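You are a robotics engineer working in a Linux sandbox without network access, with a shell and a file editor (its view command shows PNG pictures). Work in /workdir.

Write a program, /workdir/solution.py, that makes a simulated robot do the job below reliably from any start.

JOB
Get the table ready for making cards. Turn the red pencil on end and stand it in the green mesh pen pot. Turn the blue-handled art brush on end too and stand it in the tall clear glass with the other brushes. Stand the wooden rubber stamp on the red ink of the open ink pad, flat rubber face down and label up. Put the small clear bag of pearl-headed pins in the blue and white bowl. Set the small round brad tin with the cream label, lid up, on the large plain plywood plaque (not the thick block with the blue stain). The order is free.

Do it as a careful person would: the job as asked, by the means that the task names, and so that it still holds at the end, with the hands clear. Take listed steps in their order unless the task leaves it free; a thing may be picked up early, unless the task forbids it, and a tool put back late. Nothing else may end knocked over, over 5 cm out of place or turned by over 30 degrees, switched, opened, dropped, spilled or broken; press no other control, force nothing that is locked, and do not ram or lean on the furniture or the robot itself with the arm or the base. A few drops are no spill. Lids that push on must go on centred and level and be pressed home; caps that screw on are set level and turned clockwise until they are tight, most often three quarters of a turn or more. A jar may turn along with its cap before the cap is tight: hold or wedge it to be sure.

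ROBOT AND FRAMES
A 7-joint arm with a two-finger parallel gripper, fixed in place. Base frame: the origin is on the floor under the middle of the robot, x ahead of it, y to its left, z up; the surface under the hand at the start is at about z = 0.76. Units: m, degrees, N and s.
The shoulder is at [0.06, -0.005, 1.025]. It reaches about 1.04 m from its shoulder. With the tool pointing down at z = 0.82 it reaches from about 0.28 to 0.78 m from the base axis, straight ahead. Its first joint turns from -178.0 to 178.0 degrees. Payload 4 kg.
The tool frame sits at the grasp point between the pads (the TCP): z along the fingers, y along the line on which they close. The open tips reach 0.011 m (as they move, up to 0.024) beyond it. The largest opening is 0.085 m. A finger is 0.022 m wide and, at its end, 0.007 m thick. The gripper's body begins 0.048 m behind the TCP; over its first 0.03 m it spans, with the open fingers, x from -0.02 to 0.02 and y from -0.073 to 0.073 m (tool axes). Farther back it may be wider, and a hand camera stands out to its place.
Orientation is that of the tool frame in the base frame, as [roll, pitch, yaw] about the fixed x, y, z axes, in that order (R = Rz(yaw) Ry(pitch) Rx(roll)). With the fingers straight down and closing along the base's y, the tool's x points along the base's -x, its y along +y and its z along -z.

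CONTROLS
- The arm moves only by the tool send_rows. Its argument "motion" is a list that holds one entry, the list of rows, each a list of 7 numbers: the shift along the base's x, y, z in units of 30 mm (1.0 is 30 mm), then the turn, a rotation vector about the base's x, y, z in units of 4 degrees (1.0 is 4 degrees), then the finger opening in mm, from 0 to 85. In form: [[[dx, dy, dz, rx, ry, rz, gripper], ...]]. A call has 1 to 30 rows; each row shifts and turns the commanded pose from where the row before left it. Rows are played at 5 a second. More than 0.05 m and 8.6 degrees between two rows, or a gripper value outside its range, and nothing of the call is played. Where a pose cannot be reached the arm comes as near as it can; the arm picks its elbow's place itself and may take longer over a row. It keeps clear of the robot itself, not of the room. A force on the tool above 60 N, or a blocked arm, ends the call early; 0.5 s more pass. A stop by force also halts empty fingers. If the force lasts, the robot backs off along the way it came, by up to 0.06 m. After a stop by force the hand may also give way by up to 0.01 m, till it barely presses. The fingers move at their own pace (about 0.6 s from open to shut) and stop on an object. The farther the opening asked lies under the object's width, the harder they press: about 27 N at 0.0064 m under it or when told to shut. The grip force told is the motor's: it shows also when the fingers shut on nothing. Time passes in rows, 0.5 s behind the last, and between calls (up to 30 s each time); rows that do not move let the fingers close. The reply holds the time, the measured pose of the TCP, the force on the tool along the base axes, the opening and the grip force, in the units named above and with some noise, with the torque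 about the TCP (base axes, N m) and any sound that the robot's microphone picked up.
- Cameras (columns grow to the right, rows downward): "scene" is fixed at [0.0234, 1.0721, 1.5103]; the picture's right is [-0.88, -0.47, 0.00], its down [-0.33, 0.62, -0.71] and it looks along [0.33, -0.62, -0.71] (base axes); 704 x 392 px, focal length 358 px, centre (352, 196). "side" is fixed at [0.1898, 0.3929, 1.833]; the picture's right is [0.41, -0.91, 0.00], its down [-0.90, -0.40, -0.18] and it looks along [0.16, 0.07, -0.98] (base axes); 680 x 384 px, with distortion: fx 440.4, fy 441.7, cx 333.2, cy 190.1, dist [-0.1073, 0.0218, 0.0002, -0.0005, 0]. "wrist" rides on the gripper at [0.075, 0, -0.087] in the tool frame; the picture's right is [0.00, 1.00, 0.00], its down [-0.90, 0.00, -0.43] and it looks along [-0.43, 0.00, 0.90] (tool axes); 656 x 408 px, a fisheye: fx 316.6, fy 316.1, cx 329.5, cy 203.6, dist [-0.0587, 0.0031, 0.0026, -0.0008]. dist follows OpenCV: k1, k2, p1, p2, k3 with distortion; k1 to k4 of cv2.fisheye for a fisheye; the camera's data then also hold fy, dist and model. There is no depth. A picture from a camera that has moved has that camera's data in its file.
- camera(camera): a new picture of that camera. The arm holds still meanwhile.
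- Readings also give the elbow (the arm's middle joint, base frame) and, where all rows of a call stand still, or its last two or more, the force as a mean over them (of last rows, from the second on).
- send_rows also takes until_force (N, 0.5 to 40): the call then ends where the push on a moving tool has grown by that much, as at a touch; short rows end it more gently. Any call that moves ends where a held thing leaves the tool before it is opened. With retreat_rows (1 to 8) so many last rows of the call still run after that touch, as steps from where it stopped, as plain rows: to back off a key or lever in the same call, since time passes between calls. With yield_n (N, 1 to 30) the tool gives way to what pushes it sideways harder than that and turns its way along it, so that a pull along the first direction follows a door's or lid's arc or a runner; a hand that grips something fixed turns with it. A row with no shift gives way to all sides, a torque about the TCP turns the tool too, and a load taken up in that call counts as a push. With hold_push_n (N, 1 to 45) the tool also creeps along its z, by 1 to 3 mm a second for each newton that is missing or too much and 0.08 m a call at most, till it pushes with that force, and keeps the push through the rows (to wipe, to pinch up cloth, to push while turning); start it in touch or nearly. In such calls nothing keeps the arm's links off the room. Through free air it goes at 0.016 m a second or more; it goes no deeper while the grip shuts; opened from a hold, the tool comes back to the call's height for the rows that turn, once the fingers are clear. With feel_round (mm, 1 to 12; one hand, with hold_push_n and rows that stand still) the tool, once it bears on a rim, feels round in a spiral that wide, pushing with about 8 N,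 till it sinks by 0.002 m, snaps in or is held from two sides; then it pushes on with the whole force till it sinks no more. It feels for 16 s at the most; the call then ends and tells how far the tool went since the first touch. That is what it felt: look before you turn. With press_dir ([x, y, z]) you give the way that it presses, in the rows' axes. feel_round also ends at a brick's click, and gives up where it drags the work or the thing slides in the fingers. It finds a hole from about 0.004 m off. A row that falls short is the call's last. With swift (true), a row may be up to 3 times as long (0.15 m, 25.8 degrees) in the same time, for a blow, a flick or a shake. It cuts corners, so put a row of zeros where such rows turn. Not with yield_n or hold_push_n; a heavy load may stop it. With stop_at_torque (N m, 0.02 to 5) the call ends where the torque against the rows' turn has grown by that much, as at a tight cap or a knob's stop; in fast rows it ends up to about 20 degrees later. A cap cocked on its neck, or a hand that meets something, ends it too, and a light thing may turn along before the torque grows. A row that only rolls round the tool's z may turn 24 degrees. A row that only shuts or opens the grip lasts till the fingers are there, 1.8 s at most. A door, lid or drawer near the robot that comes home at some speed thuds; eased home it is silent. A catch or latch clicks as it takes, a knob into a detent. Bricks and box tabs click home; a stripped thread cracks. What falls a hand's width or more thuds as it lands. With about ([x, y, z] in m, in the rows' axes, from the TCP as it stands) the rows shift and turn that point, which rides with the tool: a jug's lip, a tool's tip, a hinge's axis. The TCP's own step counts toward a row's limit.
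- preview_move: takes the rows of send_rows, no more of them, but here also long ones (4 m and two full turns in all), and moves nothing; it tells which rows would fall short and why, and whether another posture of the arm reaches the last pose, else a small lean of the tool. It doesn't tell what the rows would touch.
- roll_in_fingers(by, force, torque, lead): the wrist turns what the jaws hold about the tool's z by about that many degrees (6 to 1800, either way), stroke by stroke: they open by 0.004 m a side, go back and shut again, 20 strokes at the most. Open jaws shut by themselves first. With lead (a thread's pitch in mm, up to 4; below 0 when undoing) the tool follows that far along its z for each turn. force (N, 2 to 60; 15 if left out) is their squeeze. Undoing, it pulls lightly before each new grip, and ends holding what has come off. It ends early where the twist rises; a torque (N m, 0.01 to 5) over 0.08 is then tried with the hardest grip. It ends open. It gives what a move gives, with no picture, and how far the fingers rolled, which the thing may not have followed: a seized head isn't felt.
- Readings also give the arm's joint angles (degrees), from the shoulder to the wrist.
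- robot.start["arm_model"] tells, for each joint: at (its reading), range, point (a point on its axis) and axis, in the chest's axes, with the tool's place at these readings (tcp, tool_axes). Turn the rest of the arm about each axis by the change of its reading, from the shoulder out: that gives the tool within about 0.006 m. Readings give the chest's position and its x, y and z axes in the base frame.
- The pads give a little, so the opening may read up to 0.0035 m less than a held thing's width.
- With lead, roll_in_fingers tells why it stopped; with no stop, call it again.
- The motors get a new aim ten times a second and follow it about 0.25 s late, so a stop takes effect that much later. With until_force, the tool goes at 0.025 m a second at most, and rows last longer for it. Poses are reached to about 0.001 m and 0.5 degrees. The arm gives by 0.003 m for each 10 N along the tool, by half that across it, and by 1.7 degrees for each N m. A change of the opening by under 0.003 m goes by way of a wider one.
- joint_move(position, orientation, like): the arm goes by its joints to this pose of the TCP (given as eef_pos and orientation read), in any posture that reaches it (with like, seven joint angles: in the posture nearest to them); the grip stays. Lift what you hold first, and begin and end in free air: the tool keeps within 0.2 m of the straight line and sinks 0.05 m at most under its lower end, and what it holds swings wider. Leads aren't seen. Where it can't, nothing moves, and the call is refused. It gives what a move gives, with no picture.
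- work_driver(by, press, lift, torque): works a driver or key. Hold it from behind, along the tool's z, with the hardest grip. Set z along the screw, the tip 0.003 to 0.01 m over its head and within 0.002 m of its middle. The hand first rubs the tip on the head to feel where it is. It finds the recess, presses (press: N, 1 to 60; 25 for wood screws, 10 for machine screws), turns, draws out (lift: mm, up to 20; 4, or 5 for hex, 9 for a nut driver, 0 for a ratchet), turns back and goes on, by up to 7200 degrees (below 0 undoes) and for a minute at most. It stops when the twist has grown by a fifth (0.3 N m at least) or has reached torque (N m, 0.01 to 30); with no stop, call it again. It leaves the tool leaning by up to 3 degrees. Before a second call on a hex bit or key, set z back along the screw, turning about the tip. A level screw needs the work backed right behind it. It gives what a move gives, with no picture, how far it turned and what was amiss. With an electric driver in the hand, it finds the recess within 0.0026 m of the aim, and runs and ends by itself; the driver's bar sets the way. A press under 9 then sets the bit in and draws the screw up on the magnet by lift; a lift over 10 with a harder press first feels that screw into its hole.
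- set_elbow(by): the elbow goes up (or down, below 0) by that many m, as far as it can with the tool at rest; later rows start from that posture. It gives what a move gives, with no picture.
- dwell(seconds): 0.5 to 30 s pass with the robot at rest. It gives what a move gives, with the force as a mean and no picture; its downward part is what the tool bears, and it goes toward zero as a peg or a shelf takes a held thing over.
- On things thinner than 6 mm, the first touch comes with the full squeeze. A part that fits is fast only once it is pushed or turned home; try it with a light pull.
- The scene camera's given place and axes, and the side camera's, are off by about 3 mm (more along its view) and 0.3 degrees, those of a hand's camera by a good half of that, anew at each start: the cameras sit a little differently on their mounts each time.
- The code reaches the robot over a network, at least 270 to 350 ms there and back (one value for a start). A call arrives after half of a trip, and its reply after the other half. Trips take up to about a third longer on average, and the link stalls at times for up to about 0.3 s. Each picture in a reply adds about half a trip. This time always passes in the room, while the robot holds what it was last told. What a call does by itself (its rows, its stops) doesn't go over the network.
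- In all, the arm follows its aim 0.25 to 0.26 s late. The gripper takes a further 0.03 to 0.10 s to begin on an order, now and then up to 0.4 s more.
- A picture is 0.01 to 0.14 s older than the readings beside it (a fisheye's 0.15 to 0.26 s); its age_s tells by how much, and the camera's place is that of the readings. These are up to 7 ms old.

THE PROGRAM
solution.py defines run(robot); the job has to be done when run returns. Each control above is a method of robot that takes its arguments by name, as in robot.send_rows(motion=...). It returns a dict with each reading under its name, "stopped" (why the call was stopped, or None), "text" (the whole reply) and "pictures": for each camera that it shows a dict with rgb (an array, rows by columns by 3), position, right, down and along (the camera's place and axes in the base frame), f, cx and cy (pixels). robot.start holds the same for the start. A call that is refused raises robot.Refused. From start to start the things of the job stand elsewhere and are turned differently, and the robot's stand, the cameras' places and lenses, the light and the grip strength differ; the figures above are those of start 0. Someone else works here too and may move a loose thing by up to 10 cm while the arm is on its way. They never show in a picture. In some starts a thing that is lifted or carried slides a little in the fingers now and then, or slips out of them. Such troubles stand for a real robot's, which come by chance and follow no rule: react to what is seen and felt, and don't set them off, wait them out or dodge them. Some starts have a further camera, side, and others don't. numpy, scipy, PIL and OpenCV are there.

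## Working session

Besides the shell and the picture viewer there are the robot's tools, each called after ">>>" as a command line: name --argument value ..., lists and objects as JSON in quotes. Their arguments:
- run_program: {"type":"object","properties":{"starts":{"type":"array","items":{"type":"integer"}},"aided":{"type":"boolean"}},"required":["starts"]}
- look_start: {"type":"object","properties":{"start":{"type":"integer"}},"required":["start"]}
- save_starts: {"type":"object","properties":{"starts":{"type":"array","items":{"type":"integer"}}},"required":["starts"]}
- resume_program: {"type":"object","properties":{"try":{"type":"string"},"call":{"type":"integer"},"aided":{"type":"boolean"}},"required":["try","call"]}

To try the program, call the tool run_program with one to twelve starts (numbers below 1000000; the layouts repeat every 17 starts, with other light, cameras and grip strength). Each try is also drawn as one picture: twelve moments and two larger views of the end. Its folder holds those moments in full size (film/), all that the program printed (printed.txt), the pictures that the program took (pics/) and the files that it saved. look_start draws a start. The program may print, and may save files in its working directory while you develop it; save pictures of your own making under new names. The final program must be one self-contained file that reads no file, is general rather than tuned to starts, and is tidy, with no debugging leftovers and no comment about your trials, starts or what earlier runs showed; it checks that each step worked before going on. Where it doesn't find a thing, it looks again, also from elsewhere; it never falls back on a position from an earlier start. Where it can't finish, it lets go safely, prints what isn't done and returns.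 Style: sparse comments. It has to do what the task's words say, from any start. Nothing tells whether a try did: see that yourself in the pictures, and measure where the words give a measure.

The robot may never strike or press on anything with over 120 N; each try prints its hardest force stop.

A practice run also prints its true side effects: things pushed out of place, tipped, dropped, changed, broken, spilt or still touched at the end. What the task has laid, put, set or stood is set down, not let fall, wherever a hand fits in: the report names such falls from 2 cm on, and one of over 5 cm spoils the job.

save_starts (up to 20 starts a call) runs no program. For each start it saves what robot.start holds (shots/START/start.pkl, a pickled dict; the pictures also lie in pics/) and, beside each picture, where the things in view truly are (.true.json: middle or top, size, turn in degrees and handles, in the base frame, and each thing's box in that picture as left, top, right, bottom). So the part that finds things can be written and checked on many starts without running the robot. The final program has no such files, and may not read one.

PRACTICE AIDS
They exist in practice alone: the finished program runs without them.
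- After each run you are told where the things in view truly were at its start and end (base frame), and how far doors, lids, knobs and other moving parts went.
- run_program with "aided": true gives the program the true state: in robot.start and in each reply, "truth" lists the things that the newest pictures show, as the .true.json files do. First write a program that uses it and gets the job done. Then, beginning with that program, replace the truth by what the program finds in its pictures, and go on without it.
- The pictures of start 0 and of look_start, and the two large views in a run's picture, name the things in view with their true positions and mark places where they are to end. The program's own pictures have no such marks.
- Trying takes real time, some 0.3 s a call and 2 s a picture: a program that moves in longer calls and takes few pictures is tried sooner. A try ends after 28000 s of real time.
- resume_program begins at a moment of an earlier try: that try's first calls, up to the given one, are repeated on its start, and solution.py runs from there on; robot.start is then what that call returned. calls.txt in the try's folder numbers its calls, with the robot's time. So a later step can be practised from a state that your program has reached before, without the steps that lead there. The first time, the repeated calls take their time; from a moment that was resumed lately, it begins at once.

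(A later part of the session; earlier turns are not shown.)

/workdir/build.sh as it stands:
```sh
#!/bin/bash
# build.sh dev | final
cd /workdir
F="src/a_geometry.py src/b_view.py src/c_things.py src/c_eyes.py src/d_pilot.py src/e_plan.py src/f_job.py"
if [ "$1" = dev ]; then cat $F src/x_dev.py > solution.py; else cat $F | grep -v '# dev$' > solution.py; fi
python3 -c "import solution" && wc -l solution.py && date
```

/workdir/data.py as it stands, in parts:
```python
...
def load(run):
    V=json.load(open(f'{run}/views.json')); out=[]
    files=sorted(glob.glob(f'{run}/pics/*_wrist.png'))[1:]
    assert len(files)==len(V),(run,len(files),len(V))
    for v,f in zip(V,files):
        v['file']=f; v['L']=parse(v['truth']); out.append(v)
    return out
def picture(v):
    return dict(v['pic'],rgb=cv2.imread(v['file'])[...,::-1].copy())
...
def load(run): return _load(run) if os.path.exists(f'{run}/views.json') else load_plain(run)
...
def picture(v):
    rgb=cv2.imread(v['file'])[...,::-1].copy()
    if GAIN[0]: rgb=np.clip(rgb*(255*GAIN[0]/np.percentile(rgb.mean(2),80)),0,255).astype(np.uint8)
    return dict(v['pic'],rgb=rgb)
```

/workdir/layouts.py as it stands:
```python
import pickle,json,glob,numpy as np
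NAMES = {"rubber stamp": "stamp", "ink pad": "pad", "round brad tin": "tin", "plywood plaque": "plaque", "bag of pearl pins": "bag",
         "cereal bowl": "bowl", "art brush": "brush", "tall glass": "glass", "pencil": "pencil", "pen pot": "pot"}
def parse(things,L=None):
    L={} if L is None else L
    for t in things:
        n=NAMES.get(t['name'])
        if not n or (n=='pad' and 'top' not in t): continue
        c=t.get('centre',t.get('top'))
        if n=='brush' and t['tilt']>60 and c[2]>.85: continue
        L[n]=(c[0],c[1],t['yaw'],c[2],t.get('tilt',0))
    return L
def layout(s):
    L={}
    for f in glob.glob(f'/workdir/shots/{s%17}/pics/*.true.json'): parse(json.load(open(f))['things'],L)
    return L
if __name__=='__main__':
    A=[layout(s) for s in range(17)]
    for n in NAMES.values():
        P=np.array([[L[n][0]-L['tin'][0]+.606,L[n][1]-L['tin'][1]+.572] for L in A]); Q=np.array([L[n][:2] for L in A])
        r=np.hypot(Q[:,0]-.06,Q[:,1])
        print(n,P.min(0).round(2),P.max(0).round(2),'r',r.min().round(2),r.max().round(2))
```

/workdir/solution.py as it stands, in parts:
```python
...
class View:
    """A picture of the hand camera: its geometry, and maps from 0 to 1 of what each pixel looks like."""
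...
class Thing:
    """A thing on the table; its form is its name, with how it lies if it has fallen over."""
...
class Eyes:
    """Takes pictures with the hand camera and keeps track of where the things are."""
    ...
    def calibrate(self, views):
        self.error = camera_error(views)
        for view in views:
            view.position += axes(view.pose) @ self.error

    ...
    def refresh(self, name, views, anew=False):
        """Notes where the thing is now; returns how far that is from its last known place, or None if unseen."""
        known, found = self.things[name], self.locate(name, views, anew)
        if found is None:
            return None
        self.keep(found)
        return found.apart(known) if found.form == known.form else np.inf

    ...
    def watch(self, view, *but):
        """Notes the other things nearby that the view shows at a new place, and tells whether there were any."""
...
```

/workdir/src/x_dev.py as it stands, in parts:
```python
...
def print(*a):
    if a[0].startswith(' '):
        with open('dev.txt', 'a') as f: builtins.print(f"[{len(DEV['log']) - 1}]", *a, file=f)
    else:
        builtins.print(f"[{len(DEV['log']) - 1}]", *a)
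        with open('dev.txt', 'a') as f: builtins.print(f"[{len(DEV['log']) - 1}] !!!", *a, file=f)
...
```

>>> run_program --starts '[310,312,313,314,315,316]' --aided false

```text
start 310: the program ran to its end; ended at 537 s after 274 calls; force stops 0; side effects: none; picture: runs/022_start310/film.png
truly, at the start (base frame, m): pencil middle [0.394, 0.301, 0.764], turned 78.0 degrees; pen pot middle [0.49, 0.306, 0.809], turned -93.0 degrees; art brush middle [0.318, 0.285, 0.765], turned 84.0 degrees; tall glass middle [0.516, 0.131, 0.835], turned -82.0 degrees; rubber stamp middle [0.47, 0.22, 0.774], turned -90.0 degrees; ink pad top [0.676, 0.279, 0.774], turned 93.0 degrees; bag of pearl pins middle [0.485, 0.437, 0.783], turned 115.0 degrees; cereal bowl middle [0.386, 0.697, 0.79], turned 166.0 degrees; round brad tin middle [0.606, 0.472, 0.769], turned -138.0 degrees; plywood plaque middle [0.236, 0.52, 0.764], turned -79.0 degrees; art brush middle [0.529, 0.146, 0.884], turned 13.0 degrees; art brush middle [0.525, 0.112, 0.886], turned -64.0 degrees; art brush middle [0.534, 0.119, 0.886], turned -33.0 degrees
truly, at the end (base frame, m): pencil middle [0.521, 0.309, 0.85], turned -171.0 degrees; pen pot middle [0.49, 0.306, 0.809], turned -93.0 degrees; art brush middle [0.496, 0.137, 0.885], turned 174.0 degrees; tall glass middle [0.516, 0.131, 0.835], turned -82.0 degrees; rubber stamp middle [0.676, 0.279, 0.788], turned -88.0 degrees; ink pad top [0.677, 0.278, 0.774], turned 93.0 degrees; bag of pearl pins middle [0.386, 0.699, 0.804], turned -28.0 degrees; cereal bowl middle [0.386, 0.697, 0.79], turned 166.0 degrees; round brad tin middle [0.237, 0.519, 0.778], turned -107.0 degrees; plywood plaque middle [0.236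, 0.52, 0.764], turned -79.0 degrees; art brush middle [0.529, 0.146, 0.884], turned 12.0 degrees; art brush middle [0.534, 0.119, 0.886], turned -33.0 degrees; art brush middle [0.525, 0.112, 0.886], turned -64.0 degrees; ink pad middle [0.641, 0.277, 0.768], turned 93.0 degrees; yarn pompom middle [0.804, 0.472, 0.917], turned -91.0 degrees; mount board gift tag middle [0.78, 0.12, 0.761], turned -62.0 degrees
truly, parts that move: charm organiser right clip turns from 0 (shut) to 100 (open) degrees: -0 at the start, -0 to -0 on the way, -0 at the end
bag: things have been moved
All five things are in their places.

start 312: the program ran to its end; ended at 552 s after 286 calls; force stops 0; side effects: none; picture: runs/022_start312/film.png
truly, at the start (base frame, m): pencil middle [0.216, 0.191, 0.764], turned 85.0 degrees; pen pot middle [0.47, 0.41, 0.809], turned -90.0 degrees; art brush middle [0.29, 0.389, 0.765], turned 13.0 degrees; tall glass middle [0.655, 0.153, 0.835], turned -161.0 degrees; rubber stamp middle [0.443, 0.312, 0.774], turned 63.0 degrees; ink pad top [0.618, 0.272, 0.774], turned -41.0 degrees; bag of pearl pins middle [0.441, 0.561, 0.783], turned 144.0 degrees; cereal bowl middle [0.368, 0.838, 0.79], turned -48.0 degrees; round brad tin middle [0.606, 0.522, 0.769], turned -138.0 degrees; plywood plaque middle [0.229, 0.532, 0.764], turned 103.0 degrees; art brush middle [0.638, 0.141, 0.886], turned -143.0 degrees; art brush middle [0.647, 0.133, 0.886], turned -112.0 degrees; art brush middle [0.672, 0.143, 0.884], turned -67.0 degrees; cream mount board middle [0.5, 0.05, 0.761], turned -81.0 degrees
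truly, at the end (base frame, m): pencil middle [0.493, 0.431, 0.85], turned 42.0 degrees; pen pot middle [0.47, 0.41, 0.809], turned -90.0 degrees; art brush middle [0.658, 0.174, 0.885], turned 88.0 degrees; tall glass middle [0.655, 0.153, 0.835], turned -161.0 degrees; rubber stamp middle [0.618, 0.27, 0.788], turned -41.0 degrees; ink pad top [0.619, 0.272, 0.774], turned -41.0 degrees; bag of pearl pins middle [0.368, 0.838, 0.804], turned 159.0 degrees; cereal bowl middle [0.368, 0.838, 0.79], turned -48.0 degrees; round brad tin middle [0.229, 0.529, 0.778], turned -110.0 degrees; plywood plaque middle [0.229, 0.532, 0.764], turned 103.0 degrees; art brush middle [0.638, 0.141, 0.886], turned -143.0 degrees; art brush middle [0.647, 0.133, 0.886], turned -112.0 degrees; art brush middle [0.672, 0.143, 0.884], turned -67.0 degrees; ink pad middle [0.642, 0.299, 0.768], turned -41.0 degrees; grey mount board middle [0.595, 0.05, 0.761], turned -97.0 degrees; cream mount board middle [0.5, 0.05, 0.761], turned -81.0 degrees
truly, parts that move: charm organiser right clip turns from 0 (shut) to 100 (open) degrees: -0 at the start, -0 to -0 on the way, -0 at the end; charm organiser left clip turns from 0 (shut) to 100 (open) degrees: -0 at the start, -0 to -0 on the way, -0 at the end; right chest handle turns from -50 (shut) to 78 (open) degrees: 70 at the start, 70 to 70 on the way, 70 at the end
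pencil: the pencil has slipped out of the fingers
pencil: a move was stopped (stopped in row 1: the held thing left the tool; the commanded pose is now the measured one)
All five things are in their places.

start 313: the program ran to its end; ended at 571 s after 303 calls; force stops 0; side effects: none; picture: runs/022_start313/film.png
truly, at the start (base frame, m): pencil middle [0.36, 0.457, 0.764], turned 172.0 degrees; pen pot middle [0.533, 0.357, 0.809], turned -119.0 degrees; art brush middle [0.388, 0.192, 0.765], turned 120.0 degrees; tall glass middle [0.706, 0.161, 0.835], turned -64.0 degrees; rubber stamp middle [0.506, 0.224, 0.774], turned -159.0 degrees; ink pad top [0.805, 0.397, 0.774], turned -170.0 degrees; bag of pearl pins middle [0.458, 0.533, 0.783], turned -124.0 degrees; cereal bowl middle [0.297, 0.866, 0.79], turned 87.0 degrees; round brad tin middle [0.656, 0.522, 0.769], turned -138.0 degrees; plywood plaque middle [0.441, 0.674, 0.764], turned 65.0 degrees
truly, at the end (base frame, m): pencil middle [0.557, 0.376, 0.85], turned 37.0 degrees; pen pot middle [0.533, 0.357, 0.809], turned -119.0 degrees; art brush middle [0.686, 0.163, 0.885], turned -177.0 degrees; tall glass middle [0.706, 0.161, 0.835], turned -64.0 degrees; rubber stamp middle [0.806, 0.396, 0.788], turned -171.0 degrees; ink pad top [0.805, 0.396, 0.774], turned -170.0 degrees; bag of pearl pins middle [0.298, 0.868, 0.804], turned -20.0 degrees; cereal bowl middle [0.297, 0.866, 0.79], turned 87.0 degrees; round brad tin middle [0.441, 0.673, 0.778], turned -118.0 degrees; plywood plaque middle [0.441, 0.674, 0.764], turned 65.0 degrees; yarn pompom middle [0.854, 0.522, 0.917], turned -91.0 degrees; ink pad middle [0.811, 0.361, 0.768], turned -170.0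 degrees; art brush middle [0.713, 0.179, 0.884], turned 30.0 degrees; right chest handle middle [0.905, 0.5, 0.895], turned to 70.0 degrees (shut -50.0, open 78.0); art brush middle [0.727, 0.155, 0.886], turned -15.0 degrees; right chest buckle middle [0.833, 0.532, 0.812], turned to 22.0 degrees (shut 170.0, open 0.0)
truly, parts that move: right chest buckle turns from 170 (shut) to 0 (open) degrees: 22 at the start, 22 to 22 on the way, 22 at the end; right chest handle turns from -50 (shut) to 78 (open) degrees: 70 at the start, 70 to 70 on the way, 70 at the end; charm organiser right clip turns from 0 (shut) to 100 (open) degrees: -0 at the start, -0 to -0 on the way, -0 at the end; charm organiser left clip turns from 0 (shut) to 100 (open) degrees: -0 at the start, -0 to -0 on the way, -0 at the end
stamp: a move was stopped (stopped in row 6: the held thing left the tool; the commanded pose is now the measured one)
pencil: the pencil has slipped out of the fingers
pencil: a move was stopped (stopped in row 1: the held thing left the tool; the commanded pose is now the measured one)
pencil: the pencil has slipped out of the fingers
All five things are in their places.

start 314: the program ran to its end; ended at 545 s after 265 calls; force stops 0; side effects: none; picture: runs/022_start314/film.png
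truly, at the start (base frame, m): pencil middle [0.296, 0.193, 0.764], turned -117.0 degrees; pen pot middle [0.493, 0.244, 0.809], turned 91.0 degrees; art brush middle [0.394, 0.212, 0.765], turned -97.0 degrees; tall glass middle [0.619, 0.107, 0.835], turned 105.0 degrees; rubber stamp middle [0.479, 0.105, 0.774], turned 94.0 degrees; ink pad top [0.649, 0.222, 0.774], turned -94.0 degrees; bag of pearl pins middle [0.599, 0.368, 0.783], turned 159.0 degrees; cereal bowl middle [0.26, 0.756, 0.79], turned 147.0 degrees; round brad tin middle [0.606, 0.472, 0.769], turned -138.0 degrees; plywood plaque middle [0.275, 0.505, 0.764], turned -170.0 degrees; art brush middle [0.608, 0.09, 0.884], turned -161.0 degrees; art brush middle [0.6, 0.116, 0.886], turned 154.0 degrees; art brush middle [0.608, 0.125, 0.886], turned 123.0 degrees; cream mount board middle [0.5, 0.0, 0.761], turned -81.0 degrees; grey mount board middle [0.595, 0.0, 0.761], turned -97.0 degrees; plywood tag middle [0.5, -0.26, 0.762], turned -109.0 degrees
truly, at the end (base frame, m): pencil middle [0.52, 0.26, 0.849], turned -151.0 degrees; pen pot middle [0.493, 0.244, 0.809], turned 91.0 degrees; art brush middle [0.64, 0.101, 0.886], turned -13.0 degrees; tall glass middle [0.619, 0.107, 0.835], turned 105.0 degrees; rubber stamp middle [0.557, 0.142, 0.774], turned 119.0 degrees; ink pad top [0.649, 0.222, 0.774], turned -94.0 degrees; bag of pearl pins middle [0.26, 0.756, 0.804], turned 163.0 degrees; cereal bowl middle [0.26, 0.756, 0.79], turned 146.0 degrees; round brad tin middle [0.275, 0.503, 0.778], turned -111.0 degrees; plywood plaque middle [0.275, 0.505, 0.764], turned -170.0 degrees; art brush middle [0.6, 0.116, 0.886], turned 153.0 degrees; art brush middle [0.608, 0.125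, 0.886], turned 122.0 degrees; art brush middle [0.608, 0.09, 0.884], turned -161.0 degrees; cream mount board middle [0.5, 0.0, 0.761], turned -81.0 degrees; grey mount board middle [0.595, 0.0, 0.761], turned -97.0 degrees; ink pad middle [0.685, 0.219, 0.768], turned -94.0 degrees
truly, parts that move: charm organiser right clip turns from 0 (shut) to 100 (open) degrees: -0 at the start, -0 to -0 on the way, -0 at the end; right chest buckle turns from 170 (shut) to 0 (open) degrees: 22 at the start, 22 to 22 on the way, 22 at the end; charm organiser left clip turns from 0 (shut) to 100 (open) degrees: -0 at the start, -0 to -0 on the way, -0 at the end; press lever turns from 0 (shut) to 95 (open) degrees: -0 at the start, -0 to -0 on the way, -0 at the end; right chest handle turns from -50 (shut) to 78 (open) degrees: 70 at the start, 70 to 70 on the way, 70 at the end
stamp: things have been moved
stamp: a move was stopped (stopped in row 3: the held thing left the tool; the commanded pose is now the measured one)
stamp: there is no room to take the stamp and bring it to its place
stamp: there is no room to take the stamp and bring it to its place
stamp: there is no room to take the stamp and bring it to its place
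stamp: there is no room to take the stamp and bring it to its place
stamp: there is no room to take the stamp and bring it to its place
stamp: there is no room to take the stamp and bring it to its place
stamp: there is no room to take the stamp and bring it to its place
stamp: there is no room to take the stamp and bring it to its place
stamp: there is no room to take the stamp and bring it to its place
stamp: there is no room to take the stamp and bring it to its place
Not done: the stamp is not in its place at the pad.

start 315: the program ran to its end; ended at 2585 s after 1141 calls; force stops 0; side effects: none; picture: runs/022_start315/film.png
truly, at the start (base frame, m): pencil middle [0.285, 0.442, 0.764], turned 152.0 degrees; pen pot middle [0.579, 0.441, 0.809], turned 169.0 degrees; art brush middle [0.458, 0.313, 0.765], turned 83.0 degrees; tall glass middle [0.725, 0.232, 0.835], turned -129.0 degrees; rubber stamp middle [0.527, 0.26, 0.774], turned -150.0 degrees; ink pad top [0.831, 0.347, 0.774], turned 91.0 degrees; bag of pearl pins middle [0.459, 0.629, 0.783], turned 33.0 degrees; cereal bowl middle [0.339, 0.78, 0.79], turned -17.0 degrees; round brad tin middle [0.656, 0.572, 0.769], turned -138.0 degrees; plywood plaque middle [0.3, 0.594, 0.764], turned 36.0 degrees
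truly, at the end (base frame, m): pencil middle [0.596, 0.458, 0.85], turned -135.0 degrees; pen pot middle [0.573, 0.437, 0.809], turned 171.0 degrees; art brush middle [0.712, 0.249, 0.886], turned 131.0 degrees; tall glass middle [0.725, 0.232, 0.835], turned -129.0 degrees; rubber stamp middle [0.831, 0.345, 0.788], turned 79.0 degrees; ink pad top [0.831, 0.347, 0.774], turned 91.0 degrees; bag of pearl pins middle [0.339, 0.781, 0.804], turned -24.0 degrees; cereal bowl middle [0.339, 0.78, 0.79], turned -16.0 degrees; round brad tin middle [0.3, 0.594, 0.778], turned -114.0 degrees; plywood plaque middle [0.3, 0.594, 0.764], turned 36.0 degrees; art brush middle [0.745, 0.233, 0.884], turned -35.0 degrees; art brush middle [0.729, 0.211, 0.886], turned -80.0 degrees; art brush middle [0.717, 0.212, 0.886], turned -111.0 degrees; ink pad middle [0.795, 0.346, 0.768], turned 91.0 degrees; yarn pompom middle [0.854, 0.572, 0.917], turned -91.0 degrees; right chest handle middle [0.905, 0.55, 0.895], turned to 70.0 degrees (shut -50.0, open 78.0)
truly, parts that move: charm organiser right clip turns from 0 (shut) to 100 (open) degrees: -0 at the start, -0 to -0 on the way, -0 at the end; right chest handle turns from -50 (shut) to 78 (open) degrees: 70 at the start, 70 to 70 on the way, 70 at the end
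pencil: things have been moved
pencil: things have been moved
pencil: things have been moved
pencil: things have been moved
pencil: the pencil could not be put in its place
pencil: things have been moved
pencil: things have been moved
pencil: things have been moved
pencil: things have been moved
pencil: the pencil could not be put in its place
pencil: things have been moved
pencil: things have been moved
pencil: things have been moved
pencil: things have been moved
pencil: the pencil could not be put in its place
pencil: things have been moved
pencil: things have been moved
pencil: things have been moved
pencil: things have been moved
pencil: the pencil could not be put in its place
pencil: things have been moved
pencil: things have been moved
pencil: things have been moved
pencil: things have been moved
pencil: the pencil could not be put in its place
pencil: things have been moved
pencil: things have been moved
pencil: things have been moved
pencil: things have been moved
pencil: the pencil could not be put in its place
pencil: things have been moved
pencil: things have been moved
pencil: things have been moved
pencil: things have been moved
pencil: the pencil could not be put in its place
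pencil: things have been moved
pencil: things have been moved
pencil: things have been moved
pencil: things have been moved
pencil: the pencil could not be put in its place
All five things are in their places.

start 316: the program ran to its end; ended at 640 s after 317 calls; force stops 0; side effects: none; picture: runs/022_start316/film.png
truly, at the start (base frame, m): pencil middle [0.218, 0.503, 0.764], turned -97.0 degrees; pen pot middle [0.536, 0.444, 0.809], turned 103.0 degrees; art brush middle [0.328, 0.384, 0.765], turned 72.0 degrees; tall glass middle [0.656, 0.259, 0.835], turned -127.0 degrees; rubber stamp middle [0.523, 0.34, 0.774], turned -76.0 degrees; ink pad top [0.673, 0.426, 0.774], turned -87.0 degrees; bag of pearl pins middle [0.43, 0.464, 0.783], turned -58.0 degrees; cereal bowl middle [0.3, 0.799, 0.79], turned 94.0 degrees; round brad tin middle [0.606, 0.572, 0.769], turned -138.0 degrees; plywood plaque middle [0.379, 0.639, 0.764], turned 9.0 degrees; art brush middle [0.649, 0.239, 0.886], turned -109.0 degrees; art brush middle [0.661, 0.238, 0.886], turned -78.0 degrees; art brush middle [0.676, 0.261, 0.884], turned -33.0 degrees; cream mount board middle [0.5, 0.1, 0.761], turned -81.0 degrees; grey mount board middle [0.595, 0.1, 0.761], turned -97.0 degrees; leather offcut middle [0.701, 0.129, 0.761], turned -70.0 degrees
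truly, at the end (base frame, m): pencil middle [0.56, 0.464, 0.849], turned 36.0 degrees; pen pot middle [0.536, 0.444, 0.809], turned 103.0 degrees; art brush middle [0.645, 0.276, 0.885], turned 126.0 degrees; tall glass middle [0.656, 0.259, 0.835], turned -127.0 degrees; rubber stamp middle [0.673, 0.423, 0.788], turned -88.0 degrees; ink pad top [0.674, 0.426, 0.774], turned -88.0 degrees; bag of pearl pins middle [0.301, 0.799, 0.804], turned -17.0 degrees; cereal bowl middle [0.301, 0.798, 0.79], turned 94.0 degrees; round brad tin middle [0.38, 0.637, 0.778], turned -122.0 degrees; plywood plaque middle [0.379, 0.639, 0.764], turned 9.0 degrees; art brush middle [0.676, 0.261, 0.884], turned -33.0 degrees; art brush middle [0.649, 0.239, 0.886], turned -109.0 degrees; art brush middle [0.661, 0.238, 0.886], turned -78.0 degrees; ink pad middle [0.71, 0.428, 0.768], turned -88.0 degrees; yarn pompom middle [0.804, 0.572, 0.917], turned -91.0 degrees; single brad card middle [0.703, 0.568, 0.762], turned -81.0 degrees
truly, parts that move: charm organiser right clip turns from 0 (shut) to 100 (open) degrees: -0 at the start, -0 to -0 on the way, -0 at the end
stamp: a move was stopped (stopped in row 12: the held thing left the tool; the commanded pose is now the measured one)
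stamp: things have been moved
stamp: a move was stopped (stopped in row 3: the held thing left the tool; the commanded pose is now the measured one)
All five things are in their places.
```

View /workdir/runs/022_start314/film.png

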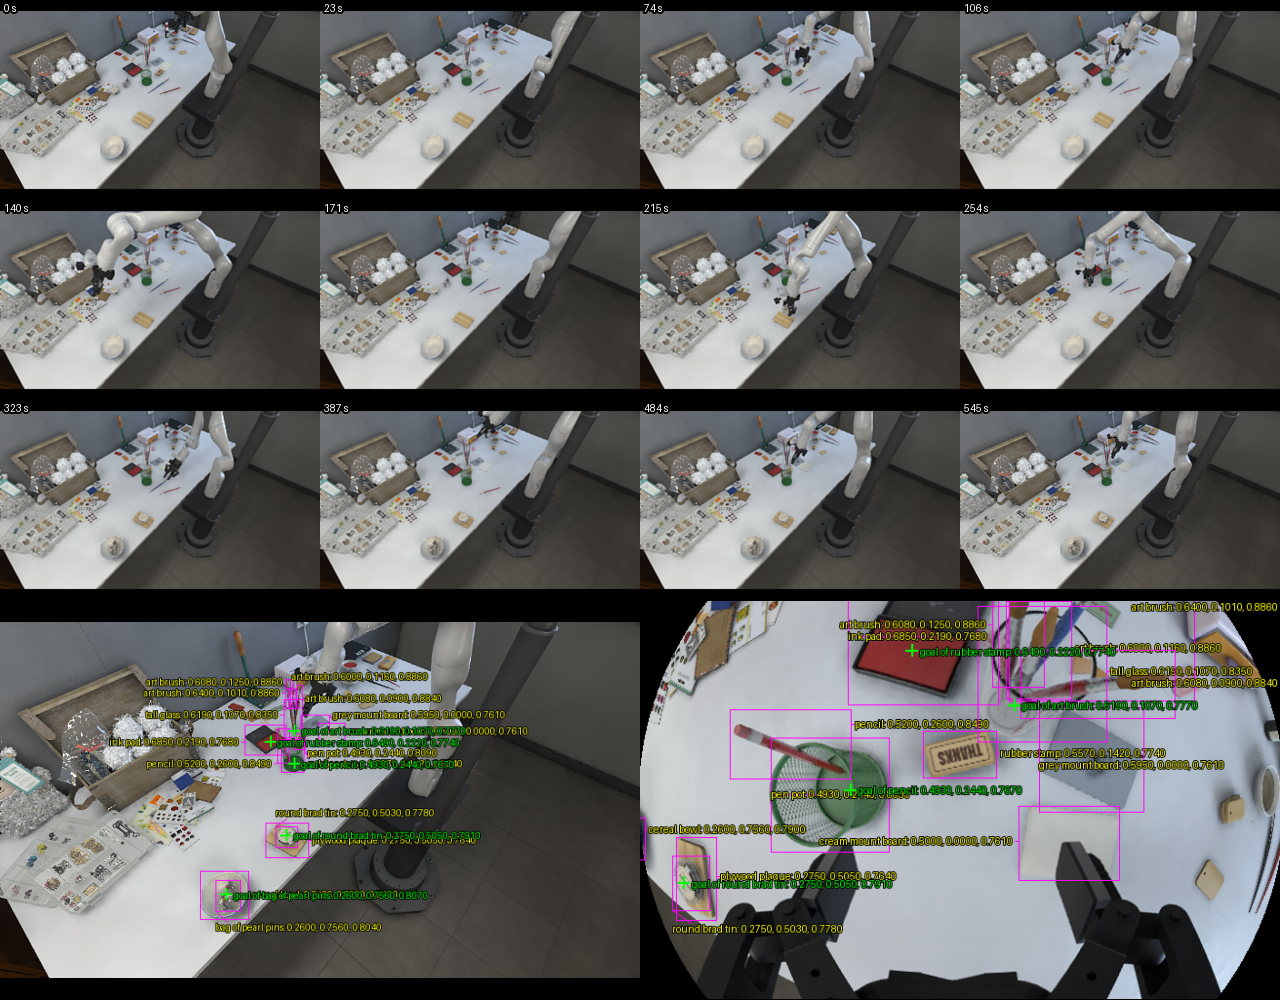

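```bash
cd /workdir; ls runs/022_start315 runs/022_start315/pics | head -30; ls runs/022_start315/pics | wc -l; sed -n 215,300p runs/022_start315/calls.txt | cut -c1-170; cat data.py
```

```text
runs/022_start315:
calls.txt
film
film.png
pics
printed.txt
solution.py

runs/022_start315/pics:
000_scene.json
000_scene.png
000_side.json
000_side.png
000_wrist.json
000_wrist.png
003_wrist.json
003_wrist.png
007_wrist.json
007_wrist.png
010_wrist.json
010_wrist.png
014_wrist.json
014_wrist.png
017_wrist.json
017_wrist.png
021_wrist.json
021_wrist.png
025_wrist.json
025_wrist.png
029_wrist.json
612
215 461.8 s camera
216 463.6 s preview_move
217 468.2 s send_rows
218 472.9 s send_rows
219 473.3 s camera
220 475.9 s send_rows
221 476.3 s camera
222 478.2 s send_rows
223 478.6 s camera
224 480.5 s send_rows
225 485.2 s send_rows
226 485.6 s camera
227 490.1 s send_rows
228 493.1 s send_rows
229 493.5 s camera
230 498.0 s send_rows
231 499.1 s send_rows
232 499.9 s preview_move
233 504.8 s send_rows
234 509.7 s send_rows
235 510.0 s camera
236 511.7 s preview_move
237 516.4 s send_rows
238 521.0 s send_rows
239 521.4 s camera
240 523.9 s send_rows
241 524.2 s camera
242 526.2 s send_rows
243 526.6 s camera
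244 528.6 s send_rows
245 533.2 s send_rows
246 533.6 s camera
247 538.1 s send_rows
248 541.0 s send_rows
249 541.4 s camera
250 546.0 s send_rows
251 547.1 s send_rows
252 548.0 s preview_move
253 552.9 s send_rows
254 557.7 s send_rows
255 558.1 s camera
256 559.8 s preview_move
257 564.6 s send_rows
258 569.5 s send_rows
259 569.9 s camera
260 572.4 s send_rows
261 572.8 s camera
262 574.8 s send_rows
263 575.1 s camera
264 577.1 s send_rows
265 581.8 s send_rows
266 582.2 s camera
267 586.7 s send_rows
268 589.6 s send_rows
269 590.0 s camera
270 594.5 s send_rows
271 595.6 s send_rows
272 596.4 s preview_move
273 601.3 s send_rows
274 606.2 s send_rows
275 606.6 s camera
276 608.4 s send_rows
277 609.3 s preview_move
278 616.0 s send_rows
279 622.7 s send_rows
280 627.0 s send_rows
281 628.9 s send_rows
282 631.2 s send_rows
283 632.9 s send_rows
284 635.2 s send_rows
285 635.9 s preview_move
286 641.0 s send_rows
287 645.8 s send_rows
288 647.3 s send_rows
289 647.7 s camera
290 649.1 s preview_move
291 654.5 s send_rows
292 659.4 s send_rows
293 659.7 s camera
294 661.7 s send_rows
295 664.8 s send_rows
296 665.1 s camera
297 667.8 s send_rows
298 670.4 s send_rows
299 671.5 s send_rows
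300 671.9 s camera
import json,glob,numpy as np,cv2,os
from layouts import NAMES,parse
def load(run):
    V=json.load(open(f'{run}/views.json')); out=[]
    files=sorted(glob.glob(f'{run}/pics/*_wrist.png'))[1:]
    assert len(files)==len(V),(run,len(files),len(V))
    for v,f in zip(V,files):
        v['file']=f; v['L']=parse(v['truth']); out.append(v)
    return out
def picture(v):
    return dict(v['pic'],rgb=cv2.imread(v['file'])[...,::-1].copy())
def load_plain(run):
    """views of a run without views.json; the width is taken as open"""
    from scipy.spatial.transform import Rotation
    out=[]
    for f in sorted(glob.glob(f'{run}/pics/*_wrist.png'))[1:]:
        c=json.load(open(f[:-3]+'json')); r,d,a=(np.array(c[k]) for k in ('right','down','along'))
        s,k=.4302,.9027; M=np.column_stack([-k*d-s*a,r,-s*d+k*a]); R=Rotation.from_matrix(M); p=np.array(c['position'])-R.apply([.075,0,-.087])
        ro,pi,ya=R.as_euler('xyz',degrees=True)
        out.append(dict(file=f,pic=c,pose=[*p,ya,-pi,(ro-180+180)%360-180],width=.085,hold=None,tag='',truth=[]))
    return out
_load=load
def load(run): return _load(run) if os.path.exists(f'{run}/views.json') else load_plain(run)
GAIN=[float(os.environ.get('GAIN',0))]
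def picture(v):
    rgb=cv2.imread(v['file'])[...,::-1].copy()
    if GAIN[0]: rgb=np.clip(rgb*(255*GAIN[0]/np.percentile(rgb.mean(2),80)),0,255).astype(np.uint8)
    return dict(v['pic'],rgb=rgb)
```

```bash
cd /workdir; python3 - <<'E'
import cv2,numpy as np
fs=[235,239,241,243,246,249]
im=[cv2.imread(f'runs/022_start315/pics/{f:03d}_wrist.png') for f in fs]
print([i is None for i in im])
cv2.imwrite('v/m315.png',np.vstack([np.hstack(im[i:i+2]) for i in (0,2,4)]))
E
ls runs/022_start315/pics | sed -n '200,260p' | tr '\n' ' '
```

```text
[True, False, True, False, True, False]
190_wrist.png 192_wrist.json 192_wrist.png 194_wrist.json 194_wrist.png 198_wrist.json 198_wrist.png 201_wrist.json 201_wrist.png 209_wrist.json 209_wrist.png 212_wrist.json 212_wrist.png 216_wrist.json 216_wrist.png 220_wrist.json 220_wrist.png 224_wrist.json 224_wrist.png 232_wrist.json 232_wrist.png 234_wrist.json 234_wrist.png 236_wrist.json 236_wrist.png 239_wrist.json 239_wrist.png 243_wrist.json 243_wrist.png 249_wrist.json 249_wrist.png 254_wrist.json 254_wrist.png 256_wrist.json 256_wrist.png 258_wrist.json 258_wrist.png 261_wrist.json 261_wrist.png 265_wrist.json 265_wrist.png 271_wrist.json 271_wrist.png 276_wrist.json 276_wrist.png 278_wrist.json 278_wrist.png 280_wrist.json 280_wrist.png 283_wrist.json 283_wrist.png 286_wrist.json 286_wrist.png 293_wrist.json 293_wrist.png 297_wrist.json 297_wrist.png 299_wrist.json 299_wrist.png 301_wrist.json 301_wrist.png [ WARN:0@0.010] global loadsave.cpp:275 findDecoder imread_('runs/022_start315/pics/235_wrist.png'): can't open/read file: check file path/integrity
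[ WARN:0@0.021] global loadsave.cpp:275 findDecoder imread_('runs/022_start315/pics/241_wrist.png'): can't open/read file: check file path/integrity
[ WARN:0@0.031] global loadsave.cpp:275 findDecoder imread_('runs/022_start315/pics/246_wrist.png'): can't open/read file: check file path/integrity
Traceback (most recent call last):
  File "<stdin>", line 5, in <module>
ValueError: all the input arrays must have same number of dimensions, but the array at index 0 has 1 dimension(s) and the array at index 1 has 3 dimension(s)
```

```bash
cd /workdir; python3 - <<'E'
import cv2,numpy as np,json
fs=[249,254,256,258,261,265]
im=[cv2.imread(f'runs/022_start315/pics/{f:03d}_wrist.png') for f in fs]
for f in fs: print(f,np.round(json.load(open(f'runs/022_start315/pics/{f:03d}_wrist.json'))['position'],3))
cv2.imwrite('v/m315.png',np.vstack([np.hstack(im[i:i+2]) for i in (0,2,4)]))
E
```

```text
249 [0.561 0.429 1.1  ]
254 [0.447 0.33  1.062]
256 [0.477 0.358 1.06 ]
258 [0.477 0.358 1.052]
261 [0.477 0.358 0.979]
265 [0.502 0.378 0.939]
```

View /workdir/v/m315.png

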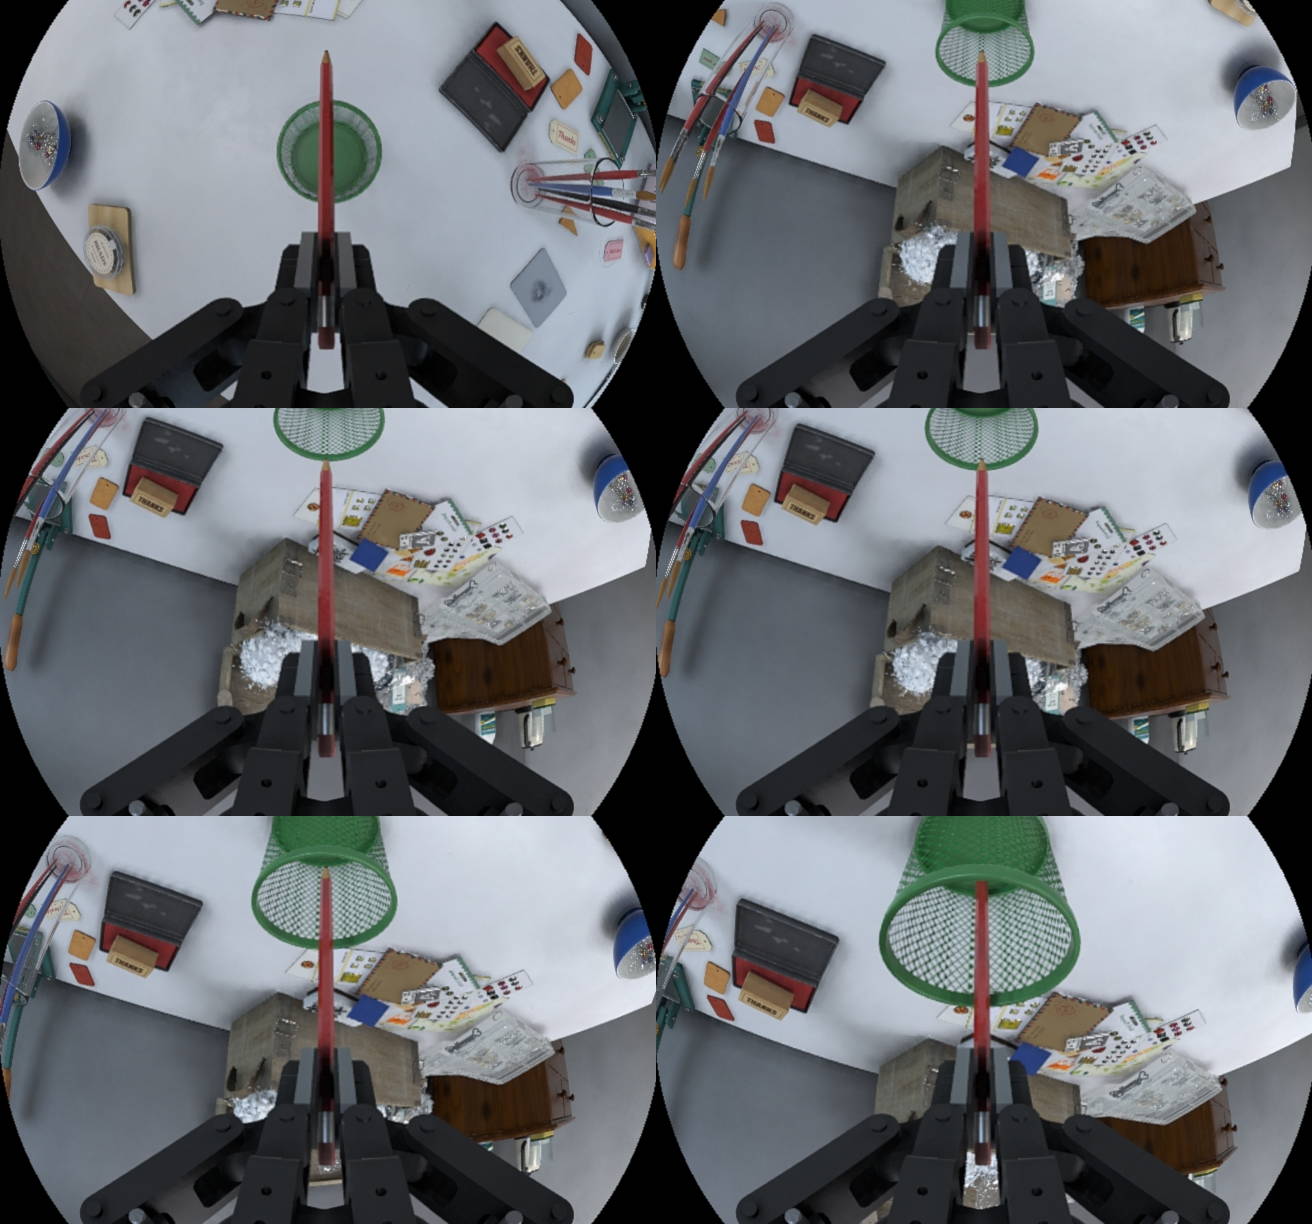

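```bash
cd /workdir; export OMP_NUM_THREADS=1 OPENBLAS_NUM_THREADS=1; ./build.sh dev >/dev/null; cat src/x_dev.py; cat > t45.py <<'E'
import numpy as np, solution as S, data
from solution import *
V=data.load('runs/022_start315')
by={int(v['file'].split('/')[-1][:3]):v for v in V}
class P: pass
e=Eyes(None,None)
first=[View(data.picture(v),np.array(v['pose']),.085,np.zeros(3)) for v in V[:6]]
e.calibrate(first)
def reset():
    e.things.clear()
    for n,(x,y,z,yaw) in dict(pot=(.579,.441,.76,0),glass=(.725,.232,.76,0),pad=(.831,.347,.76,91),stamp=(.831,.345,.774,79),bowl=(.339,.78,.76,0),bag=(.339,.781,.782,-24),plaque=(.3,.594,.76,36),tin=(.3,.594,.769,0),pencil=(.285,.442,.76,152)).items():
        e.things[n]=Thing(n,np.array([x,y,z]),yaw)
for k in (224,243,249,254,256,258,261,265,271):
    reset(); v=by[k]; print(k)
    view=View(data.picture(v),np.array(v['pose']),.008,e.error)
    e.refresh('pot',[view]); e.watch(view,'pot','pencil')
E
python3 t45.py
```

```text
import json, sys, builtins
np.set_printoptions(suppress=True, linewidth=200)
DEV = dict(log=[])
NAMES = {"rubber stamp": "stamp", "ink pad": "pad", "round brad tin": "tin", "plywood plaque": "plaque", "bag of pearl pins": "bag",
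         "cereal bowl": "bowl", "art brush": "brush", "tall glass": "glass", "pencil": "pencil", "pen pot": "pot"}
def print(*a):
    if a[0].startswith(' '):
        with open('dev.txt', 'a') as f: builtins.print(f"[{len(DEV['log']) - 1}]", *a, file=f)
    else:
        builtins.print(f"[{len(DEV['log']) - 1}]", *a)
        with open('dev.txt', 'a') as f: builtins.print(f"[{len(DEV['log']) - 1}] !!!", *a, file=f)
def dev_start(job): DEV['job'] = job
def dev_log(eyes, r):
    job = DEV['job']; h = job.hold; pic = r['pictures']['wrist']; pilot = eyes.pilot
    for t in r.get('truth', []):
        if h and NAMES.get(t['name']) == h.name and 'centre' in t:
            d = to_tool(pilot.pose, np.array(t['centre'])) - h.place(np.array([0, 0, HEIGHT[h.name] / 2]))
            if .006 < np.linalg.norm(d) < .06 and not (h.name == 'brush' and np.linalg.norm(d) > .02): print('     TRUE SLIDE', h.name, d.round(4), t['tilt'], pilot.width)
    tag = '/'.join(sys._getframe(i).f_code.co_name for i in (3, 4, 5))
    DEV['log'].append(dict(pose=pilot.pose.tolist(), width=pilot.width, time=pilot.time, truth=r.get('truth', []), tag=tag,
        hold=h and dict(name=h.name, form=h.form, at=h.at.tolist(), matrix=h.matrix.tolist()), things={n: t.spot().tolist() for n, t in eyes.things.items()},
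        pic={k: np.array(v).tolist() for k, v in pic.items() if k != 'rgb'}))
    json.dump(DEV['log'], open('views.json', 'w'))Traceback (most recent call last):
  File "/workdir/t45.py", line 14, in <module>
    reset(); v=by[k]; print(k)
                      ~~~~~^^^
  File "/workdir/solution.py", line 1771, in print
    if a[0].startswith(' '):
       ^^^^^^^^^^^^^^^
AttributeError: 'int' object has no attribute 'startswith'
```

```bash
cd /workdir; export OMP_NUM_THREADS=1 OPENBLAS_NUM_THREADS=1; sed -i 's/^from solution import \*/from solution import *\nimport builtins; print=S.print=builtins.print/' t45.py; python3 t45.py
```

```text
     camera [ 0.1  1.5 -0.3] 0.38
224
     refresh pot None
243
     refresh pot ([0.578, 0.441, 0.76, 0.0], 1.0, 1.0, 0.95, 0.9)
     watch stamp [0.831 0.345 0.774] [0.862 0.341 0.76 ]
249
     refresh pot ([0.578, 0.441, 0.76, 0.0], 1.0, 1.0, 1.6, 1.2)
254
     refresh pot ([0.578, 0.44, 0.76, 0.0], 1.0, 1.0, 1.16, 1.9)
256
     refresh pot ([0.578, 0.44, 0.76, 0.0], 1.0, 0.61, 1.76, 2.1)
258
     refresh pot ([0.577, 0.44, 0.76, 0.0], 1.0, 0.67, 1.72, 2.3)
261
     refresh pot ([0.578, 0.44, 0.76, 0.0], 1.0, 1.0, 0.99, 1.0)
265
     refresh pot ([0.578, 0.44, 0.76, 0.0], 1.0, 1.0, 0.95, 0.9)
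     watch stamp [0.831 0.345 0.774] [0.862 0.341 0.76 ]
271
     refresh pot ([0.578, 0.441, 0.76, 0.0], 1.0, 1.0, 1.56, 0.9)
```

```bash
cd /workdir; cat mock.py; cat layouts.py
```

```text
import os,sys,time,pickle,traceback,io,contextlib
import numpy as np
from layouts import layout
src=''.join(open('src/'+f).read() for f in ['a_geometry.py','b_view.py','c_things.py','c_eyes.py','d_pilot.py','e_plan.py','f_job.py'])+'\nimport sys\ndef dev_start(job): job.pilot.robot.job=job\n'
open('/tmp/mocksol.py','w').write(src); sys.path.insert(0,'/tmp'); import mocksol as S
from mocksol import *
np.set_printoptions(suppress=True,precision=3,linewidth=200)
def world(s):
    rng=np.random.default_rng(s); L=layout(s)
    W={n:Thing(n,np.array([v[0],v[1],TABLE]),v[2]) for n,v in L.items()}
    edge=W['tin'].at[0]-.415
    if s>=17:
        for n in W:
            if n=='tin': continue
            for k in range(200):
                t=replace(W[n],at=W[n].at+np.r_[rng.uniform(-.06,.06,2),0],yaw=rng.uniform(-180,180))
                o=cKDTree(np.vstack([W[m].points() for m in W if m!=n])[:,:2])
                if o.query(t.points()[:,:2])[0].min()>.02 and t.at[0]>edge+.02 and np.linalg.norm(t.at[:2]-SHOULDER[:2])<(.91 if n=='bowl' else .86): W[n]=t;break
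    W['glass'].contents=np.vstack([line(a,b) for a,b in (([.009,.002,.014],[.031,.01,.238]),([.006,.008,.014],[.021,.025,.238]),([-.012,-.007,.014],[-.015,.037,.234]))])@spin(W['glass'].yaw).T
    return W,edge
class MView:
    def __init__(s,pose): s.pose=pose; s.position=to_base(pose,CAMERA[None])[0]
    def behind(s,p): return s
class MEyes(S.Eyes):
    def look(s): s.robot.pics+=1; return MView(s.pilot.pose)
    def get(s,n):
        r=s.robot
        if n not in r.W or r.rng.random()<r.blind: return None
        return replace(r.W[n],at=r.W[n].at+np.r_[r.rng.normal(0,.001,2),0],contents=np.zeros((0,3)))
    def find(s,n,v):
        t=s.get(n)
        if t: s.keep(t)
        return t is not None
    def locate(s,n,v,anew=False):
        t=s.get(n); return t if t and np.abs(t.at-s.things[n].at).max()<.13 else None
    def calibrate(s,v): pass
    def chart(s,v): s.unfit=1
    def bare(s,t):
        p=t.points(); return p[:,0].min()>s.robot.edge+.02 and p[:,0].max()<s.robot.edge+.4 and p[:,1].min()>-.2 and p[:,1].max()<.8
    def hidden(s,n,v): return False
    def rests_on(s,n): return n in s.robot.placed
    def shows_inside(s,n,v):
        ok=n in s.robot.placed
        if ok and n in LENGTH: s.things.pop(n,None)
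        return ok
S.Eyes=MEyes
S.regripped=lambda view,hold: hold
S.brushes_in=lambda views,glass: CUR[0].W['glass'].contents
CUR=[None]
TROUBLE=float(os.environ.get('TROUBLE',0)); GW=[0]; FALL=int(os.environ.get('FALL',0))
class Robot:
    class Refused(Exception): pass
    def __init__(s,k):
        s.start=pickle.load(open(f'shots/{k%17}/start.pkl','rb')); s.W,s.edge=world(k); s.arm=Arm(s.start); s.q=np.radians(s.start['joint angles']); s.w=OPEN
        s.rng=np.random.default_rng(k); s.blind=TROUBLE*.08; s.placed=set(); s.held=None; s.events=[]; s.least=1; CUR[0]=s
        s.pics=0;s.t=0;s.calls=0;s.jumps=0;s.prev=0
        p,R,_,_=s.arm.forward(s.q[None]); s.p,s.R=p[0],R[0]
    def reply(s,stopped=None,ok=True):
        s.calls+=1;s.t+=.8
        return dict(text='' if ok else 'out of reach',eef_pos=s.p.copy(),orientation=Rotation.from_matrix(s.R).as_euler('xyz',degrees=True),grip_width=s.w,ft_force=[0,0,0],stopped=stopped,**{'joint angles':np.degrees(s.q)})
    def track(s,rows):
        p,R,q=s.p,s.R,s.q
        for r in rows:
            r=np.array(r); n=int(max(1,np.linalg.norm(r[:3])/1.7,np.linalg.norm(r[3:6])/2.2)+.99)
            for i in range(n):
                p2=p+r[:3]*.03/n; R2=Rotation.from_rotvec(r[3:6]*4/n,degrees=True).as_matrix()@R
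                q2,room=s.arm.solve(pose_of(p2,R2)[None],q[None],6)
                if room[0]==-1: q2,room=s.arm.solve(pose_of(p2,R2)[None],q2,15)
                if room[0]==-1: return p,R,q,False
                p,R,q=p2,R2,q2[0]
        return p,R,q,True
    def preview_move(s,motion):
        assert len(motion[0])<=30; s.t+=.3; s.prev+=1
        return dict(text='ok' if s.track(motion[0])[3] else 'would fall short')
    def send_rows(s,motion,until_force=None):
        rows=motion[0]; stopped=None; assert len(rows)<=30
        assert all(np.linalg.norm(r[:3])<1.67 and np.linalg.norm(r[3:6])<2.15 for r in rows),rows
        if until_force and np.linalg.norm(rows[0][:3])*.03<.00125 and len(rows)>4: rows=rows[:len(rows)//3]; stopped='the force on the tool changed'
        s.p,s.R,s.q,ok=s.track(rows); s.t+=.2*len(rows)
        w=rows[-1][6]/1000; pose=pose_of(s.p,s.R)
        if w==0 and s.w>0 and not s.held:
            s.w=0
            for n in PLACE:
                if n in s.W and np.linalg.norm(s.W[n].points()-s.p,axis=1).min()<.03:
                    s.w=GW[0]; s.held=Hold.taking(s.W.pop(n),pose,s.w); s.placed.discard(n); break
        elif w>0 or not s.held: s.w=w
        moving=np.abs(np.array(rows)[:,:3]).sum()>1
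        slip=s.held and moving and (s.rng.random()<TROUBLE*.06 or FALL and s.held.name=='stamp' and not s.events)
        if s.held and (w>0 or slip):
            h=s.held
            if h.form in ROLLED and h.frame(pose)[1][2,2]<.6: h=h.rolled(); s.events.append('rolled')
            p,M=h.frame(pose); n=h.name; form=h.form; s.held=None; T=s.W[PLACE[n]]
            if not slip and n in('stamp','tin') and (M[2,2]<.98 or p[2]>TABLE+.03): s.events.append(f'BAD RELEASE {p} {M[2]}')
            if slip and n=='bag': form=s.rng.choice(list(BAG_LIES)); s.events.append(str(form))
            if slip and n=='stamp': form=s.rng.choice(['stamp',*ROLLED]); M=spin(s.rng.uniform(0,360)); s.events.append(str(form))
            if slip: s.w=0; stopped='the held thing left'; s.events.append('slip '+n)
            inside=np.linalg.norm((p-T.at)[:2])<.04
            if inside and form not in ROLLED: s.placed.add(n)
            if not (inside and n in LENGTH): s.W[n]=Thing(str(form),np.r_[p[:2],TABLE+inside*FLOOR[T.name]],bearing(M[:,0]))
        if moving and s.rng.random()<TROUBLE*.03:
            n=min(s.W,key=lambda n:np.linalg.norm(s.W[n].at-s.p))
            if n not in s.placed and not any(PLACE[m]==n for m in s.placed):
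                t=replace(s.W[n],at=s.W[n].at+.07*level(s.rng.uniform(0,360)))
                o=cKDTree(np.vstack([s.W[m].points() for m in s.W if m!=n])[:,:2])
                if o.query(t.points()[:,:2])[0].min()>.02 and t.at[0]>s.edge+.02: s.W[n]=t; s.events.append('move '+n)
        return s.reply(stopped,ok)
    def joint_move(s,position,orientation,like):
        R=Rotation.from_euler('xyz',orientation,degrees=True).as_matrix(); q,room=s.arm.solve(pose_of(position,R)[None],np.radians(like)[None])
        if room[0]==-1: raise s.Refused('no')
        s.p,s.R,s.q=np.array(position),R,q[0]; s.t+=4; s.jumps+=1; return s.reply()
    def camera(s,camera): pass
take=S.Job.take
def tk(self,name,grip): GW[0]=grip.width; take(self,name,grip)
S.Job.take=tk
def one(k,verbose=False):
    r=Robot(k); out=io.StringIO(); t0=time.time()
    with contextlib.redirect_stdout(sys.stdout if verbose else out):
        try: S.run(r)
        except Exception: print('CRASH',traceback.format_exc().replace('\n',' / '))
    o=out.getvalue().splitlines()
    print(k,f't={r.t:.0f} calls={r.calls} pics={r.pics} jumps={r.jumps} cpu={time.time()-t0:.0f} placed={len(r.placed)}',[l.split()[1] for l in o if l.startswith('   shift')],[l.split()[1][:2]+l.split()[-2] for l in o if l.startswith('   grip')],r.events,[l[:600] for l in o if l[0]!=' ' and not l.startswith('All')],flush=True)
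if __name__=='__main__':
    a=sys.argv[1:]
    if len(a)==1: one(int(a[0]),True)
    else:
        from multiprocessing import Pool
        Pool(2).map(one,range(int(a[0]),int(a[1])),1)
import pickle,json,glob,numpy as np
NAMES = {"rubber stamp": "stamp", "ink pad": "pad", "round brad tin": "tin", "plywood plaque": "plaque", "bag of pearl pins": "bag",
         "cereal bowl": "bowl", "art brush": "brush", "tall glass": "glass", "pencil": "pencil", "pen pot": "pot"}
def parse(things,L=None):
    L={} if L is None else L
    for t in things:
        n=NAMES.get(t['name'])
        if not n or (n=='pad' and 'top' not in t): continue
        c=t.get('centre',t.get('top'))
        if n=='brush' and t['tilt']>60 and c[2]>.85: continue
        L[n]=(c[0],c[1],t['yaw'],c[2],t.get('tilt',0))
    return L
def layout(s):
    L={}
    for f in glob.glob(f'/workdir/shots/{s%17}/pics/*.true.json'): parse(json.load(open(f))['things'],L)
    return L
if __name__=='__main__':
    A=[layout(s) for s in range(17)]
    for n in NAMES.values():
        P=np.array([[L[n][0]-L['tin'][0]+.606,L[n][1]-L['tin'][1]+.572] for L in A]); Q=np.array([L[n][:2] for L in A])
        r=np.hypot(Q[:,0]-.06,Q[:,1])
        print(n,P.min(0).round(2),P.max(0).round(2),'r',r.min().round(2),r.max().round(2))
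```

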